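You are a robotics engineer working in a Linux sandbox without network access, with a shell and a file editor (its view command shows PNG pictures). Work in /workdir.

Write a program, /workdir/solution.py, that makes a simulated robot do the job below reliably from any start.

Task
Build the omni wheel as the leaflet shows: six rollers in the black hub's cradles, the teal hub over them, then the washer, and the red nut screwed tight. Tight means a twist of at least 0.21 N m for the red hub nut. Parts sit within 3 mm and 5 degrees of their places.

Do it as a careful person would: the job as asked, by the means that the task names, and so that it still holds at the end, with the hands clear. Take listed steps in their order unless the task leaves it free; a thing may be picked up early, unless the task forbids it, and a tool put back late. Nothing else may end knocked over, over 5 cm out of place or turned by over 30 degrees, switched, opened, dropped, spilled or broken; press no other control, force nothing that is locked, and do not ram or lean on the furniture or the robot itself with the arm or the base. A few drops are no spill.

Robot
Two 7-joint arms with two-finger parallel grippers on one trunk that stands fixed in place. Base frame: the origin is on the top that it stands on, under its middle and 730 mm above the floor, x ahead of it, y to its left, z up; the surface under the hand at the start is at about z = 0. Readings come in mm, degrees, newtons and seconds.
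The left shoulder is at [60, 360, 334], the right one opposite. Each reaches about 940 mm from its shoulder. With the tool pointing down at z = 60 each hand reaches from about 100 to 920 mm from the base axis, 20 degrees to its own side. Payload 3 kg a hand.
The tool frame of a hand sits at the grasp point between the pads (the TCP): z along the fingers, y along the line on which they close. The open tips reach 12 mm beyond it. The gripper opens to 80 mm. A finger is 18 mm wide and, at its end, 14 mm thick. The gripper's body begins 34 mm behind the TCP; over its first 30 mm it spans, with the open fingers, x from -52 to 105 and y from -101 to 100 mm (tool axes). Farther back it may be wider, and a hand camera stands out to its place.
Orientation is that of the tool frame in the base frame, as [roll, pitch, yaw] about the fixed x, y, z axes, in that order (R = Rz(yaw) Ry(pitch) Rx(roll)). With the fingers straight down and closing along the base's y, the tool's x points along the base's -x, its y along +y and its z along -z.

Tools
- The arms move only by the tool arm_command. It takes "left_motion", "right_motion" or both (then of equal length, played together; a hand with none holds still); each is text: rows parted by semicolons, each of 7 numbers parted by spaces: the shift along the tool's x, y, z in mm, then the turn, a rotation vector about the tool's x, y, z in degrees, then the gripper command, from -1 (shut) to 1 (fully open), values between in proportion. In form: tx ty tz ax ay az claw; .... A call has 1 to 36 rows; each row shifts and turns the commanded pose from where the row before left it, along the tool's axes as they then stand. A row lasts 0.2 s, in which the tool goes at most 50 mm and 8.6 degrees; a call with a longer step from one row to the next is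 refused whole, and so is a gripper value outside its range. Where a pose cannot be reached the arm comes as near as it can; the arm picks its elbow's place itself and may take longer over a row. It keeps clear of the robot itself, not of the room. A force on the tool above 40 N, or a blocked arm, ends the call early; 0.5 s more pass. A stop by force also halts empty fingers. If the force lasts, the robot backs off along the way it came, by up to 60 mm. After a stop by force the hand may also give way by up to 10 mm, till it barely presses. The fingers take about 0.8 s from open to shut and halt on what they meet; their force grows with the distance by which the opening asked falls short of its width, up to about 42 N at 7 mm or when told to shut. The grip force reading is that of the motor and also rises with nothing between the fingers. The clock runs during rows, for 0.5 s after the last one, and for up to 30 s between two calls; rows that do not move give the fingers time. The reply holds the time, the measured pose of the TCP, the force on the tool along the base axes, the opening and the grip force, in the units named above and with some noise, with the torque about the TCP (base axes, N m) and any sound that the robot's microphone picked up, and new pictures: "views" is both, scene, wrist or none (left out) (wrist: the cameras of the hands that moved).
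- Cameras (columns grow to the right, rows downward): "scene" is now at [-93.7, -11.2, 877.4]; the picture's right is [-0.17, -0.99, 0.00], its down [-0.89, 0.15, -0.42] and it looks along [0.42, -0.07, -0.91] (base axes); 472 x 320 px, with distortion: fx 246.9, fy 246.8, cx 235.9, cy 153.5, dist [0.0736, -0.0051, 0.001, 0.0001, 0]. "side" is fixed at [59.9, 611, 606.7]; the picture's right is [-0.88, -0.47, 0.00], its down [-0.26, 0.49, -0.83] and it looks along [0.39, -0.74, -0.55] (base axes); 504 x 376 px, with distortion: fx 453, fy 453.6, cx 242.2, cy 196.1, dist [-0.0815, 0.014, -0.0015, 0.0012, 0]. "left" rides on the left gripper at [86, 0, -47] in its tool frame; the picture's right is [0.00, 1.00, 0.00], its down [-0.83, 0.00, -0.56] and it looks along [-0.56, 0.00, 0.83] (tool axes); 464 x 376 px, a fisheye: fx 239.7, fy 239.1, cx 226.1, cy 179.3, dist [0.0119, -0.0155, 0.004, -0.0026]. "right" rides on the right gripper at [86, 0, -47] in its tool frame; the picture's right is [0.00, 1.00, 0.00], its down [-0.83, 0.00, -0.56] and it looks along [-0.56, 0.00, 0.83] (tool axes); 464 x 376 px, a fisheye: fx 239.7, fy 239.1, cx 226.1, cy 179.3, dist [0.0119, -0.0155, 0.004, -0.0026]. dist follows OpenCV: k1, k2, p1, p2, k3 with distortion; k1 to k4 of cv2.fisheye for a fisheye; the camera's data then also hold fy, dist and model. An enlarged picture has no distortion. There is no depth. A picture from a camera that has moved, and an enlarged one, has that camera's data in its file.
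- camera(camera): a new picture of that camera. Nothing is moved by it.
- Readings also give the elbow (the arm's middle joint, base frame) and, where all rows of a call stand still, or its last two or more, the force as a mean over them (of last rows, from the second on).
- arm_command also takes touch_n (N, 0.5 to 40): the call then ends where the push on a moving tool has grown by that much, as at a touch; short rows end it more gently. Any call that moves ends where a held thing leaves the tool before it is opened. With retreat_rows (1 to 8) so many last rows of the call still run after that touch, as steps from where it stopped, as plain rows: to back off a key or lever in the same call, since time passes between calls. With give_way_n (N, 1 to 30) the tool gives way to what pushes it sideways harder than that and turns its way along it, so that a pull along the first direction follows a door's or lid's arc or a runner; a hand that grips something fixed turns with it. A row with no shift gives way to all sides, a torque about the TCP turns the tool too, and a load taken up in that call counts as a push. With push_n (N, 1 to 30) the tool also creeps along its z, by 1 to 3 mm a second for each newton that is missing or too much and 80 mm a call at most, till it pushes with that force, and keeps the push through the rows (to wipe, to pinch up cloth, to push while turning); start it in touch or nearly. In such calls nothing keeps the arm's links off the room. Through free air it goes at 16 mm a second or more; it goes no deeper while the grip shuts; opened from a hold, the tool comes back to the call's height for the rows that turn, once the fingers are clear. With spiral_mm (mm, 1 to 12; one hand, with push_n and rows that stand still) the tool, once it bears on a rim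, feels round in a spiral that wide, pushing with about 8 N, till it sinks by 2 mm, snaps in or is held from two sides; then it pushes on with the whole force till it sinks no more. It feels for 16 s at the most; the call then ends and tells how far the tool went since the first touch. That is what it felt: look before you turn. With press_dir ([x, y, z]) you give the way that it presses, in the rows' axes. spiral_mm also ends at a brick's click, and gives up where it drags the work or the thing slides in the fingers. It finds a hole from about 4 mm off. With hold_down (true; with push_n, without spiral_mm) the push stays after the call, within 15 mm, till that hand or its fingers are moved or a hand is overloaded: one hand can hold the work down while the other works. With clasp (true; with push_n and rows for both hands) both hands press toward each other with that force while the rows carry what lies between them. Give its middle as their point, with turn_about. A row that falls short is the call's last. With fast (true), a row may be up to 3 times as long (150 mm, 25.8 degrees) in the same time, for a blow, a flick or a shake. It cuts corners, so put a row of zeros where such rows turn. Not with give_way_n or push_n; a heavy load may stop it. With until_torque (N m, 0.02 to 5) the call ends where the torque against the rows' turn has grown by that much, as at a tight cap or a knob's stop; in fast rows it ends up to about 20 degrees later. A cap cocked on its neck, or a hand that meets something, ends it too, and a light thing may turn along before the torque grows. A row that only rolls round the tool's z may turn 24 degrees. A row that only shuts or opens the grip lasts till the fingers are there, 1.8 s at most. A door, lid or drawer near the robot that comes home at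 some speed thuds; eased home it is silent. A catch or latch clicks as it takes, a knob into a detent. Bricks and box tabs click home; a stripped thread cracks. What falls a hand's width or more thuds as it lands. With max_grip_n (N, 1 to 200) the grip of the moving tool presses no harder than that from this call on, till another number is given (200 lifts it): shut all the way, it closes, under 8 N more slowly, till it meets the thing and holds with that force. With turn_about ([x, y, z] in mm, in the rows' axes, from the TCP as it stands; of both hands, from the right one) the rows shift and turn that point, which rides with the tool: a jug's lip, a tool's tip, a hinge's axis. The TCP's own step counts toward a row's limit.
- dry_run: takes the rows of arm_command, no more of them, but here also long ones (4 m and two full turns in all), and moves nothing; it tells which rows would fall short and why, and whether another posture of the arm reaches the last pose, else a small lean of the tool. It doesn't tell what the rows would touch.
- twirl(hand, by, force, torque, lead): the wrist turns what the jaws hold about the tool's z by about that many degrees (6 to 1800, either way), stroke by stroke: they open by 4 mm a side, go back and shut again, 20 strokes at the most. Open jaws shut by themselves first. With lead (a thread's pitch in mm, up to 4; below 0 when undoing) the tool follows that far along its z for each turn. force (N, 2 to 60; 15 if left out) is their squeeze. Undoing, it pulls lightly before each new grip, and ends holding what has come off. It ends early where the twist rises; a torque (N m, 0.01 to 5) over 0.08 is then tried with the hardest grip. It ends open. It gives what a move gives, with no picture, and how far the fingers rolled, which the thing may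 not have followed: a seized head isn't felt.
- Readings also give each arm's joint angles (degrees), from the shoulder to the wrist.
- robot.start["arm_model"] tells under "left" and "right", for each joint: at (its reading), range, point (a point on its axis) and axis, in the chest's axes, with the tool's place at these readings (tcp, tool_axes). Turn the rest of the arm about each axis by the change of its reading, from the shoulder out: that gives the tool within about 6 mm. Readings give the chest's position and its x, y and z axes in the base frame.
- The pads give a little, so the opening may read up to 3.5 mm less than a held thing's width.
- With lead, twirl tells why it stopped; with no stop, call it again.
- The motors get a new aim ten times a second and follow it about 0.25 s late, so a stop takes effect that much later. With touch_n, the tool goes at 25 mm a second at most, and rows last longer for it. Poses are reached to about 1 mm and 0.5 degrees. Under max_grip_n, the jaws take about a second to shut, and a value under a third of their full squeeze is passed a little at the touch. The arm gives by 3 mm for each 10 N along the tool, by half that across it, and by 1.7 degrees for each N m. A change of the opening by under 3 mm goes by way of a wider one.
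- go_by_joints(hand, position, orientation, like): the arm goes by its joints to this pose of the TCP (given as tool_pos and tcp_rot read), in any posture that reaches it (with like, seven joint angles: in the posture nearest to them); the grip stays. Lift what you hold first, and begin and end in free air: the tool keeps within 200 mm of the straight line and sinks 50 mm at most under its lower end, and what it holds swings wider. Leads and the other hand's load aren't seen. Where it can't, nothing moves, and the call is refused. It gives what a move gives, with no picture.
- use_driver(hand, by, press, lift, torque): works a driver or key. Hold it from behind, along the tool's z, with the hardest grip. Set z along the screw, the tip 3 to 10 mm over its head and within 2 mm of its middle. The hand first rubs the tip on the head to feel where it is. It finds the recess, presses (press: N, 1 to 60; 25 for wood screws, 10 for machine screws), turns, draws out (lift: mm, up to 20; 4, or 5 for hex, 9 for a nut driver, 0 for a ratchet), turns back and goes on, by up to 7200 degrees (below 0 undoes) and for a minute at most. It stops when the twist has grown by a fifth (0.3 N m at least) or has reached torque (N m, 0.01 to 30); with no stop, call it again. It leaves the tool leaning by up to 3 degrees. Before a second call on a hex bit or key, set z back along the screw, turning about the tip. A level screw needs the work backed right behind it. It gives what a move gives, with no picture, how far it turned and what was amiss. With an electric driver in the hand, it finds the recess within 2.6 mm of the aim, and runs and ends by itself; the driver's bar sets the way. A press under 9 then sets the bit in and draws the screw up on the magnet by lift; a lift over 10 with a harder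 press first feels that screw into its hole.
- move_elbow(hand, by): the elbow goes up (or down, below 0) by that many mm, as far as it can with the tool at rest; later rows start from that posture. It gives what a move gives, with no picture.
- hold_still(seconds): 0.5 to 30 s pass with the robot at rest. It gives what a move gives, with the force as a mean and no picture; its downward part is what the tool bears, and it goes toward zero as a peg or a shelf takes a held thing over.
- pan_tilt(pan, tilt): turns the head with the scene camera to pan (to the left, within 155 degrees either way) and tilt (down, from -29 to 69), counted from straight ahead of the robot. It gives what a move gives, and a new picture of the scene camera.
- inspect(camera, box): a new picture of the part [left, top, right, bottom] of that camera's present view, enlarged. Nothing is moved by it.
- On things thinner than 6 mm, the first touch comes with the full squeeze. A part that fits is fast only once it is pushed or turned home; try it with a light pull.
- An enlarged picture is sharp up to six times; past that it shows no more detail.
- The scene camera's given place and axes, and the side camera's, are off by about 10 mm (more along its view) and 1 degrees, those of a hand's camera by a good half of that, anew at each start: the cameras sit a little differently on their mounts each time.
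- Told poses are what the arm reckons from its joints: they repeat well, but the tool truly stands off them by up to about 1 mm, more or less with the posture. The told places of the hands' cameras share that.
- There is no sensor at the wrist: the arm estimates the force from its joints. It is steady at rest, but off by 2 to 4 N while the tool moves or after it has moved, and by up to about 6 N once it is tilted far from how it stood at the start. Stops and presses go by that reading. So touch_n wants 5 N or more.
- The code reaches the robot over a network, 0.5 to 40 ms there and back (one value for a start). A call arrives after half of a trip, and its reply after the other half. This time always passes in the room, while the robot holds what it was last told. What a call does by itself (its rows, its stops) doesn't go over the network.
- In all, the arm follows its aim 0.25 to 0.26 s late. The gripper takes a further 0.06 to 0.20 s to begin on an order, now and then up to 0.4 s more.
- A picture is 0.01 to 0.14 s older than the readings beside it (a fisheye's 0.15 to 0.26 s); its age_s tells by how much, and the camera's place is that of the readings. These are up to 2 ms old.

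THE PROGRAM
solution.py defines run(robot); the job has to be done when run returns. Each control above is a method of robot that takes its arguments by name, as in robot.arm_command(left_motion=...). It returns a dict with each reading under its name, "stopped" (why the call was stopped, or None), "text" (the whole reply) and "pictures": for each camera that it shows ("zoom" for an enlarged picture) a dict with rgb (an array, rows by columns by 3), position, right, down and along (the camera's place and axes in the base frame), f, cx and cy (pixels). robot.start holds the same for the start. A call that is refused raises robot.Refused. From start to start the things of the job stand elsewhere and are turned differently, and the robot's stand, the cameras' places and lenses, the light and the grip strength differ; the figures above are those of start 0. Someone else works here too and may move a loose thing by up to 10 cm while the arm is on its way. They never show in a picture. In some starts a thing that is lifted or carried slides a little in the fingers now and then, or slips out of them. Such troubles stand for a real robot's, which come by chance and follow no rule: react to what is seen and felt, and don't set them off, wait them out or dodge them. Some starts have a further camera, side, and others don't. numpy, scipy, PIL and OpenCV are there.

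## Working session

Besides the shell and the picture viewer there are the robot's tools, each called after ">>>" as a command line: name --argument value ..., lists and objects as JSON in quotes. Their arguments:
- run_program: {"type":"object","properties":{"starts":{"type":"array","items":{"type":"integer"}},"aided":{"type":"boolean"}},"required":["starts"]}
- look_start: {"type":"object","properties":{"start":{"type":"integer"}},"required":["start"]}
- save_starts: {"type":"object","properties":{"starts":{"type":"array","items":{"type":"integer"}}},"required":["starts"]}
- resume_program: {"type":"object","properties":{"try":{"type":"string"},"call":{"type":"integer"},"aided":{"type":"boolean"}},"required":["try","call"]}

Start 0 reads:
clock: 0.0
left_tool_pos: [496.1, 167.0, 349.8]
left_tcp_rot: [180.0, 0.0, -179.9]
left_ft_force: [0.0, 0.0, 0.0]
left_wrist_torque: [0.0, 0.0, 0.0]
left_opening: 79.9
left_grasp_force: 0.0
left_joint angles: [16.0, -13.0, 7.4, 130.3, 1.9, 62.6, 22.5]
left_elbow: [64.9, 347.2, 660.1]
right_tool_pos: [478.8, -228.9, 334.6]
right_tcp_rot: [180.0, 0.0, -180.0]
right_ft_force: [0.0, 0.0, 0.0]
right_wrist_torque: [0.0, 0.0, 0.0]
right_opening: 79.9
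right_grasp_force: 0.2
right_joint angles: [6.9, -19.1, 9.8, 138.4, 3.7, 60.5, 14.4]
right_elbow: [32.0, -349.0, 659.1]
chest position: [-0.1, 0.0, 334.0]
chest axes: [[1.0, 0.0, 0.0], [0.0, 1.0, 0.0], [0.0, 0.0, 1.0]]
head pan, tilt: [-9.5, 64.9]
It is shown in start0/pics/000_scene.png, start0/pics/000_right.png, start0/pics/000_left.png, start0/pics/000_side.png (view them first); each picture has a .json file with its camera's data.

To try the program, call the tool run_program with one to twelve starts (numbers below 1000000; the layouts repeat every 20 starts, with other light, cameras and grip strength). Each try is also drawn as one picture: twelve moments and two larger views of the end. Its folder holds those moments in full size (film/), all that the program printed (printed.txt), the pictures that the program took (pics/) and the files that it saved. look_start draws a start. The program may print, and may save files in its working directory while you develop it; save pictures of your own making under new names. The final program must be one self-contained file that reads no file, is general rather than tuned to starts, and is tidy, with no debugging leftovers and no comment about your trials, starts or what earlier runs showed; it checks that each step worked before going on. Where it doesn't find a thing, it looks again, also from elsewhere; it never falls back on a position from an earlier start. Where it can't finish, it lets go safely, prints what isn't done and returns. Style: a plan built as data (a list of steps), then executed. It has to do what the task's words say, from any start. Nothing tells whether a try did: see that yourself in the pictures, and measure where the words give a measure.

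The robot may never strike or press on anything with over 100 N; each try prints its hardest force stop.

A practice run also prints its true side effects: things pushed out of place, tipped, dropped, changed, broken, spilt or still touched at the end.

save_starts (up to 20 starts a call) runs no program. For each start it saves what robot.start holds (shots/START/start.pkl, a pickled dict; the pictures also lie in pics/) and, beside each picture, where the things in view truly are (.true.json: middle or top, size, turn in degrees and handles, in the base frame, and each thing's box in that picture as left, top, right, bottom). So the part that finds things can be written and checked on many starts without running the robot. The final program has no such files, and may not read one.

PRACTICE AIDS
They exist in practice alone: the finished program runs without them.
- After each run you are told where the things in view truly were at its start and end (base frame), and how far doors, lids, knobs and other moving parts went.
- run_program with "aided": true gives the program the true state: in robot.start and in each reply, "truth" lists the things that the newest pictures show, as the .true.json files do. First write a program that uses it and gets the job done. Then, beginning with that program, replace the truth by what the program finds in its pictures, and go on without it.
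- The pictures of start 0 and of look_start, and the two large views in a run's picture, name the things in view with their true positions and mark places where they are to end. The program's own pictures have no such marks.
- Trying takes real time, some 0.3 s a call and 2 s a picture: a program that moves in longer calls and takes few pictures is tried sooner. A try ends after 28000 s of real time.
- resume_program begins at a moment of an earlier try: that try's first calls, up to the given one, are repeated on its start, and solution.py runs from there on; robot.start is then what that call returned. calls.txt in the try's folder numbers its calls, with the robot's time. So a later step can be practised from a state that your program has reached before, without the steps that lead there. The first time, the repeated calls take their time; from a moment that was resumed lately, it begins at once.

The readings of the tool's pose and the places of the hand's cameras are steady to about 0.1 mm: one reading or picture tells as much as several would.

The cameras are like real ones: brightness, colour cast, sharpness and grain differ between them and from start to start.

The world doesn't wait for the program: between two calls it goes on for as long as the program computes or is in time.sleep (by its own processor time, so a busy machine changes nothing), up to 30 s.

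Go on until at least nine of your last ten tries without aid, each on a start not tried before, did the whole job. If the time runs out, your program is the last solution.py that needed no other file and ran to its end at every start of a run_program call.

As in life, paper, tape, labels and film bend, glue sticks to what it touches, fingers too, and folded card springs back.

```bash
cd /workdir; ls -laR . | head -50; for f in start0/pics/*.json; do echo $f; cat $f; echo; done; nproc; free -g; python3 -c "import cv2,numpy,scipy;print(cv2.__version__,numpy.__version__,scipy.__version__)"; pip list 2>/dev/null
```

```text
.:
total 16
drwxr-xr-x  4 agent agent 4096 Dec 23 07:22 .
drwxr-xr-x 22 root  root  4096 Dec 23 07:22 ..
drwxr-xr-x  2 agent agent 4096 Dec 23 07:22 pics
drwxr-xr-x  3 agent agent 4096 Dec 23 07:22 start0

./pics:
total 8
drwxr-xr-x 2 agent agent 4096 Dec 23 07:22 .
drwxr-xr-x 4 agent agent 4096 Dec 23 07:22 ..

./start0:
total 12
drwxr-xr-x 3 agent agent 4096 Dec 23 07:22 .
drwxr-xr-x 4 agent agent 4096 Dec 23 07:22 ..
drwxr-xr-x 2 agent agent 4096 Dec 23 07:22 pics

./start0/pics:
total 960
drwxr-xr-x 2 agent agent   4096 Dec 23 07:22 .
drwxr-xr-x 3 agent agent   4096 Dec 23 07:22 ..
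-rw-r--r-- 1 agent agent    269 Jan  1  1970 000_left.json
-rw-r--r-- 1 agent agent 233453 Jan  1  1970 000_left.png
-rw-r--r-- 1 agent agent    269 Jan  1  1970 000_right.json
-rw-r--r-- 1 agent agent 240383 Jan  1  1970 000_right.png
-rw-r--r-- 1 agent agent    272 Jan  1  1970 000_scene.json
-rw-r--r-- 1 agent agent 223205 Jan  1  1970 000_scene.png
-rw-r--r-- 1 agent agent    272 Jan  1  1970 000_side.json
-rw-r--r-- 1 agent agent 257929 Jan  1  1970 000_side.png
start0/pics/000_left.json
{"position": [409.4, 165.9, 397.1], "right": [-0.0021, 1.0, -0.0005], "down": [0.8269, 0.0021, 0.5623], "along": [0.5623, 0.0007, -0.8269], "f": 239.7, "cx": 226.1, "cy": 179.3, "fy": 239.1, "dist": [0.0119, -0.0155, 0.004, -0.0026], "model": "fisheye", "age_s": 0.195}
start0/pics/000_right.json
{"position": [393.1, -228.9, 382.1], "right": [-0.0003, 1.0, -0.0008], "down": [0.827, 0.0007, 0.5622], "along": [0.5622, -0.0005, -0.827], "f": 239.7, "cx": 226.1, "cy": 179.3, "fy": 239.1, "dist": [0.0119, -0.0155, 0.004, -0.0026], "model": "fisheye", "age_s": 0.195}
start0/pics/000_scene.json
{"position": [-93.7, -11.2, 877.4], "right": [-0.1658, -0.9862, 0.0], "down": [-0.8932, 0.1502, -0.4239], "along": [0.418, -0.0703, -0.9057], "f": 246.9, "cx": 235.9, "cy": 153.5, "fy": 246.8, "dist": [0.0736, -0.0051, 0.001, 0.0001, 0], "model": "radial", "age_s": 0.032}
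start0/pics/000_side.json
{"position": [59.9, 611.0, 606.7], "right": [-0.8817, -0.4718, 0.0], "down": [-0.2604, 0.4866, -0.8339], "along": [0.3935, -0.7352, -0.552], "f": 453.0, "cx": 242.2, "cy": 196.1, "fy": 453.6, "dist": [-0.0815, 0.014, -0.0015, 0.0012, 0], "model": "radial", "age_s": 0.078}
2
               total        used        free      shared  buff/cache   available
Mem:               3           0           3           0           0           3
Swap:              0           0           0
4.12.0 2.3.5 1.16.1
```

View /workdir/start0/pics/000_scene.png

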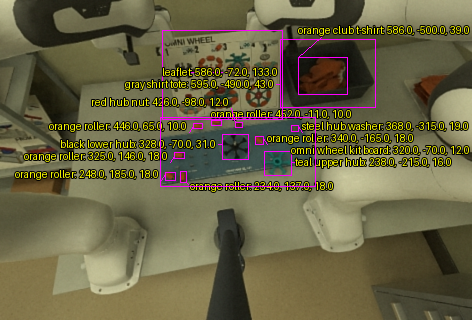

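View /workdir/start0/pics/000_right.png

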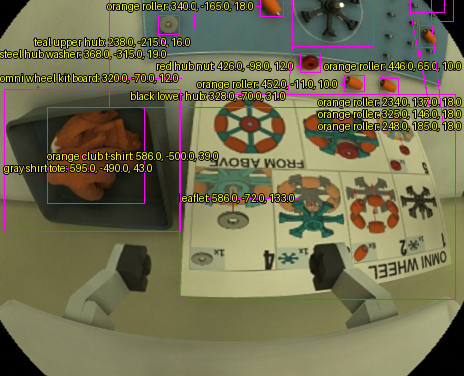

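View /workdir/start0/pics/000_left.png

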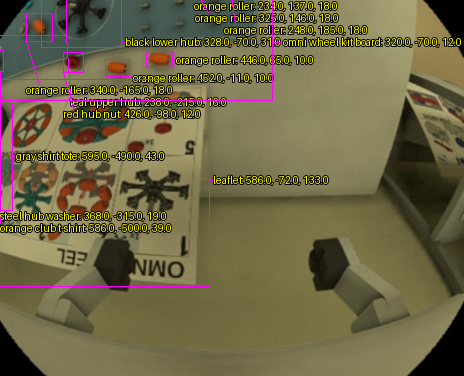

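View /workdir/start0/pics/000_side.png

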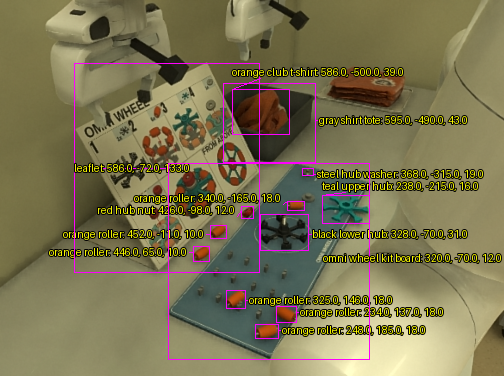

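>>> save_starts --starts '[0,1,2,3,4,5,6,7,8,9,10,11,12,13,14,15,16,17,18,19]'

```text
shots/0: start.pkl, pics/000_scene.true.json, pics/000_right.true.json, pics/000_left.true.json, pics/000_side.true.json
shots/1: start.pkl, pics/000_scene.true.json, pics/000_right.true.json, pics/000_left.true.json, pics/000_side.true.json
shots/2: start.pkl, pics/000_scene.true.json, pics/000_right.true.json, pics/000_left.true.json, pics/000_side.true.json
shots/3: start.pkl, pics/000_scene.true.json, pics/000_right.true.json, pics/000_left.true.json, pics/000_side.true.json
shots/4: start.pkl, pics/000_scene.true.json, pics/000_right.true.json, pics/000_left.true.json, pics/000_side.true.json
shots/5: start.pkl, pics/000_scene.true.json, pics/000_right.true.json, pics/000_left.true.json, pics/000_side.true.json
shots/6: start.pkl, pics/000_scene.true.json, pics/000_right.true.json, pics/000_left.true.json, pics/000_side.true.json
shots/7: start.pkl, pics/000_scene.true.json, pics/000_right.true.json, pics/000_left.true.json, pics/000_side.true.json
shots/8: start.pkl, pics/000_scene.true.json, pics/000_right.true.json, pics/000_left.true.json, pics/000_side.true.json
shots/9: start.pkl, pics/000_scene.true.json, pics/000_right.true.json, pics/000_left.true.json, pics/000_side.true.json
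shots/10: start.pkl, pics/000_scene.true.json, pics/000_right.true.json, pics/000_left.true.json, pics/000_side.true.json
shots/11: start.pkl, pics/000_scene.true.json, pics/000_right.true.json, pics/000_left.true.json, pics/000_side.true.json
shots/12: start.pkl, pics/000_scene.true.json, pics/000_right.true.json, pics/000_left.true.json, pics/000_side.true.json
shots/13: start.pkl, pics/000_scene.true.json, pics/000_right.true.json, pics/000_left.true.json, pics/000_side.true.json
shots/14: start.pkl, pics/000_scene.true.json, pics/000_right.true.json, pics/000_left.true.json, pics/000_side.true.json
shots/15: start.pkl, pics/000_scene.true.json, pics/000_right.true.json, pics/000_left.true.json, pics/000_side.true.json
shots/16: start.pkl, pics/000_scene.true.json, pics/000_right.true.json, pics/000_left.true.json, pics/000_side.true.json
shots/17: start.pkl, pics/000_scene.true.json, pics/000_right.true.json, pics/000_left.true.json, pics/000_side.true.json
shots/18: start.pkl, pics/000_scene.true.json, pics/000_right.true.json, pics/000_left.true.json, pics/000_side.true.json
shots/19: start.pkl, pics/000_scene.true.json, pics/000_right.true.json, pics/000_left.true.json, pics/000_side.true.json
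```

>>> look_start --start 1

```text
clock: 0.0
left_tool_pos: [567.3, 57.0, 341.9]
left_tcp_rot: [-180.0, 0.0, -179.9]
left_ft_force: [0.0, 0.0, 0.0]
left_wrist_torque: [0.0, 0.0, 0.0]
left_opening: 80.1
left_grasp_force: 0.0
left_joint angles: [27.1, 7.1, 3.9, 108.1, -0.5, 64.8, 31.2]
left_elbow: [165.1, 299.9, 638.3]
right_tool_pos: [499.9, -449.1, 254.2]
right_tcp_rot: [-180.0, 0.0, 180.0]
right_ft_force: [0.0, 0.0, 0.0]
right_wrist_torque: [0.0, 0.0, 0.0]
right_opening: 80.1
right_grasp_force: 0.0
right_joint angles: [-12.5, -10.8, 1.0, 143.4, 0.2, 47.4, -11.7]
right_elbow: [81.9, -363.1, 660.1]
chest position: [-0.0, -0.0, 334.0]
chest axes: [[1.0, 0.0004, 0.0], [-0.0004, 1.0, 0.0], [0.0, 0.0, 1.0]]
head pan, tilt: [-4.5, 64.8]
pictures: runs/002_start1/pics/000_scene.png, runs/002_start1/pics/000_right.png, runs/002_start1/pics/000_left.png, runs/002_start1/pics/000_side.png
```

```bash
cd /workdir; ls; ls shots/0 shots/0/pics runs/*; cat shots/0/pics/000_scene.true.json; python3 -c "
import pickle
d=pickle.load(open('shots/0/start.pkl','rb'))
for k,v in d.items():
    if k=='pictures':
        for c,p in v.items(): print(c,{a:(b if a!='rgb' else b.shape) for a,b in p.items()})
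    else: print(k,':',v)
"
```

```text
pics
runs
shots
start0
runs/002_start1:
pics

shots/0:
pics
start.pkl

shots/0/pics:
000_left.json
000_left.png
000_left.true.json
000_right.json
000_right.png
000_right.true.json
000_scene.json
000_scene.png
000_scene.true.json
000_side.json
000_side.png
000_side.true.json
{"time_s": 0.0, "things": [{"name": "orange roller", "centre": [452.0, -11.0, 10.0], "size": [39.0, 19.0, 19.0], "yaw": 75.0, "tilt": 4, "foot_top_z": [-1.0, 21.0], "box": [211, 120, 221, 125]}, {"name": "orange roller", "centre": [234.0, 137.0, 18.0], "size": [39.0, 19.0, 19.0], "yaw": -9.0, "tilt": 4, "foot_top_z": [7.0, 29.0], "box": [180, 171, 186, 182]}, {"name": "orange roller", "centre": [325.0, 146.0, 18.0], "size": [39.0, 19.0, 19.0], "yaw": -109.0, "tilt": 4, "foot_top_z": [7.0, 29.0], "box": [174, 152, 184, 158]}, {"name": "orange roller", "centre": [340.0, -165.0, 18.0], "size": [39.0, 19.0, 19.0], "yaw": -143.0, "tilt": 4, "foot_top_z": [7.0, 29.0], "box": [255, 136, 263, 144]}, {"name": "orange roller", "centre": [446.0, 65.0, 10.0], "size": [39.0, 19.0, 19.0], "yaw": -102.0, "tilt": 4, "foot_top_z": [-1.0, 21.0], "box": [193, 123, 202, 128]}, {"name": "orange roller", "centre": [248.0, 185.0, 18.0], "size": [39.0, 19.0, 19.0], "yaw": -130.0, "tilt": 4, "foot_top_z": [7.0, 29.0], "box": [165, 172, 175, 180]}, {"name": "teal upper hub", "centre": [238.0, -215.0, 16.0], "size": [96.0, 102.0, 15.0], "yaw": -8.0, "tilt": 0, "foot_top_z": [8.0, 23.0], "box": [264, 151, 291, 175]}, {"name": "steel hub washer", "centre": [368.0, -315.0, 19.0], "size": [28.0, 28.0, 3.0], "yaw": -90.0, "tilt": 0, "foot_top_z": [17.0, 20.0], "box": [291, 125, 298, 131]}, {"name": "red hub nut", "centre": [426.0, -98.0, 12.0], "size": [28.0, 28.0, 13.0], "yaw": -119.0, "tilt":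 40, "foot_top_z": [-6.0, 29.0], "box": [235, 122, 242, 127]}, {"name": "leaflet", "centre": [586.0, -72.0, 133.0], "size": [420.0, 193.0, 265.0], "yaw": -92.0, "tilt": 0, "foot_top_z": [0.0, 265.0], "box": [162, 30, 282, 119]}, {"name": "black lower hub", "centre": [328.0, -70.0, 31.0], "size": [96.0, 102.0, 45.0], "yaw": -90.0, "tilt": 0, "foot_top_z": [8.0, 53.0], "box": [222, 134, 248, 159]}, {"name": "omni wheel kit board", "centre": [320.0, -70.0, 12.0], "size": [580.0, 200.0, 24.0], "yaw": -90.0, "tilt": 0, "foot_top_z": [0.0, 24.0], "box": [160, 117, 315, 186]}, {"name": "orange club t-shirt", "centre": [586.0, -500.0, 39.0], "corners": [[484.0, -436.0, 11.0], [548.0, -585.0, 14.0], [695.0, -568.0, 8.0], [614.0, -400.0, 10.0]], "top_z": 131.0, "own_corners": [[667.0, -505.0, 6.0], [591.0, -523.0, 5.0], [570.0, -402.0, 5.0], [647.0, -573.0, 7.0]], "lies_open": 0.17, "neck": [494.0, -447.0, 6.0], "box": [298, 57, 347, 94]}, {"name": "gray shirt tote", "centre": [595.0, -490.0, 43.0], "size": [310.0, 240.0, 85.0], "yaw": 90.0, "tilt": 0, "foot_top_z": [0.0, 85.0], "box": [280, 39, 375, 107]}]}stopped : None
text : clock: 0.0
left_tool_pos: [496.1, 167.0, 349.8]
left_tcp_rot: [180.0, 0.0, -179.9]
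left_ft_force: [0.0, 0.0, 0.0]
left_wrist_torque: [0.0, 0.0, 0.0]
left_opening: 79.9
left_grasp_force: 0.0
left_joint angles: [16.0, -13.0, 7.4, 130.3, 1.9, 62.6, 22.5]
left_elbow: [64.9, 347.2, 660.1]
right_tool_pos: [478.8, -228.9, 334.6]
right_tcp_rot: [180.0, 0.0, -180.0]
right_ft_force: [0.0, 0.0, 0.0]
right_wrist_torque: [0.0, 0.0, 0.0]
right_opening: 79.9
right_grasp_force: 0.2
right_joint angles: [6.9, -19.1, 9.8, 138.4, 3.7, 60.5, 14.4]
right_elbow: [32.0, -349.0, 659.1]
chest position: [-0.1, 0.0, 334.0]
chest axes: [[1.0, 0.0, 0.0], [0.0, 1.0, 0.0], [0.0, 0.0, 1.0]]
head pan, tilt: [-9.5, 64.9]
clock : 0.0
left_tool_pos : [496.1, 167.0, 349.8]
left_tcp_rot : [180.0, 0.0, -179.9]
left_ft_force : [0.0, 0.0, 0.0]
left_wrist_torque : [0.0, 0.0, 0.0]
left_opening : 79.9
left_grasp_force : 0.0
left_joint angles : [16.0, -13.0, 7.4, 130.3, 1.9, 62.6, 22.5]
left_elbow : [64.9, 347.2, 660.1]
right_tool_pos : [478.8, -228.9, 334.6]
right_tcp_rot : [180.0, 0.0, -180.0]
right_ft_force : [0.0, 0.0, 0.0]
right_wrist_torque : [0.0, 0.0, 0.0]
right_opening : 79.9
right_grasp_force : 0.2
right_joint angles : [6.9, -19.1, 9.8, 138.4, 3.7, 60.5, 14.4]
right_elbow : [32.0, -349.0, 659.1]
chest position : [-0.1, 0.0, 334.0]
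chest axes : [[1.0, 0.0, 0.0], [0.0, 1.0, 0.0], [0.0, 0.0, 1.0]]
head pan, tilt : [-9.5, 64.9]
scene {'position': array([-93.7, -11.2, 877.4]), 'right': array([-0.1658, -0.9862,  0.    ]), 'down': array([-0.8932,  0.1502, -0.4239]), 'along': array([ 0.418 , -0.0703, -0.9057]), 'f': 246.9, 'cx': 235.9, 'cy': 153.5, 'fy': 246.8, 'dist': array([ 0.0736, -0.0051,  0.001 ,  0.0001,  0.    ]), 'model': 'radial', 'age_s': 0.032, 'rgb': (320, 472, 3)}
right {'position': array([ 393.1, -228.9,  382.1]), 'right': array([-3.e-04,  1.e+00, -8.e-04]), 'down': array([8.270e-01, 7.000e-04, 5.622e-01]), 'along': array([ 5.622e-01, -5.000e-04, -8.270e-01]), 'f': 239.7, 'cx': 226.1, 'cy': 179.3, 'fy': 239.1, 'dist': array([ 0.0119, -0.0155,  0.004 , -0.0026]), 'model': 'fisheye', 'age_s': 0.195, 'rgb': (376, 464, 3)}
left {'position': array([409.4, 165.9, 397.1]), 'right': array([-2.1e-03,  1.0e+00, -5.0e-04]), 'down': array([0.8269, 0.0021, 0.5623]), 'along': array([ 5.623e-01,  7.000e-04, -8.269e-01]), 'f': 239.7, 'cx': 226.1, 'cy': 179.3, 'fy': 239.1, 'dist': array([ 0.0119, -0.0155,  0.004 , -0.0026]), 'model': 'fisheye', 'age_s': 0.195, 'rgb': (376, 464, 3)}
side {'position': array([ 59.9, 611. , 606.7]), 'right': array([-0.8817, -0.4718,  0.    ]), 'down': array([-0.2604,  0.4866, -0.8339]), 'along': array([ 0.3935, -0.7352, -0.552 ]), 'f': 453.0, 'cx': 242.2, 'cy': 196.1, 'fy': 453.6, 'dist': array([-0.0815,  0.014 , -0.0015,  0.0012,  0.    ]), 'model': 'radial', 'age_s': 0.078, 'rgb': (376, 504, 3)}
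arm_model : {'left': {'at': [16.03, -13.0, 7.41, 130.31, 1.88, 62.6, 22.48], 'range': [[-164.0, 164.0], [-99.0, 99.0], [-164.0, 164.0], [6.0, 174.0], [-164.0, 164.0], [-33.0, 179.0], [-209.0, 119.0]], 'point': [[60.0, 360.0, 0.0], [60.0, 360.0, 0.0], [-8.3, 379.6, 307.9], [65.4, 347.4, 326.3], [414.6, 200.6, 222.8], [414.6, 200.6, 222.8], [496.0, 167.0, 115.8]], 'axis': [[0.0, 0.0, -1.0], [0.2762, 0.9611, 0.0], [0.2162, -0.0621, -0.9744], [0.3947, 0.9184, 0.029], [-0.8208, 0.3382, 0.4603], [0.3809, 0.9246, -0.0001], [0.0001, 0.0, 1.0]], 'slides': [False, False, False, False, False, False, False], 'tcp': [496.0, 167.0, 15.8], 'tool_axes': [[-1.0, -0.0015, 0.0001], [-0.0015, 1.0, 0.0], [-0.0001, 0.0, -1.0]]}, 'right': {'at': [6.93, -19.09, 9.82, 138.4, 3.68, 60.49, 14.4], 'range': [[-164.0, 164.0], [-99.0, 99.0], [-164.0, 164.0], [6.0, 174.0], [-164.0, 164.0], [-33.0, 179.0], [-209.0, 119.0]], 'point': [[60.0, -360.0, 0.0], [60.0, -360.0, 0.0], [-42.6, -372.5, 298.7], [32.0, -349.2, 325.2], [393.6, -250.9, 207.7], [393.6, -250.9, 207.7], [478.8, -229.0, 100.7]], 'axis': [[0.0, 0.0, 1.0], [-0.1206, 0.9927, 0.0], [-0.3246, -0.0394, 0.945], [-0.2789, 0.9587, -0.0558], [0.8428, 0.2165, -0.4928], [-0.2488, 0.9686, 0.0], [-0.0002, 0.0, -1.0]], 'slides': [False, False, False, False, False, False, False], 'tcp': [478.8, -229.0, 0.6], 'tool_axes': [[-1.0, -0.0001, 0.0002], [-0.0001, 1.0, 0.0], [-0.0002, 0.0, -1.0]]}}
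```

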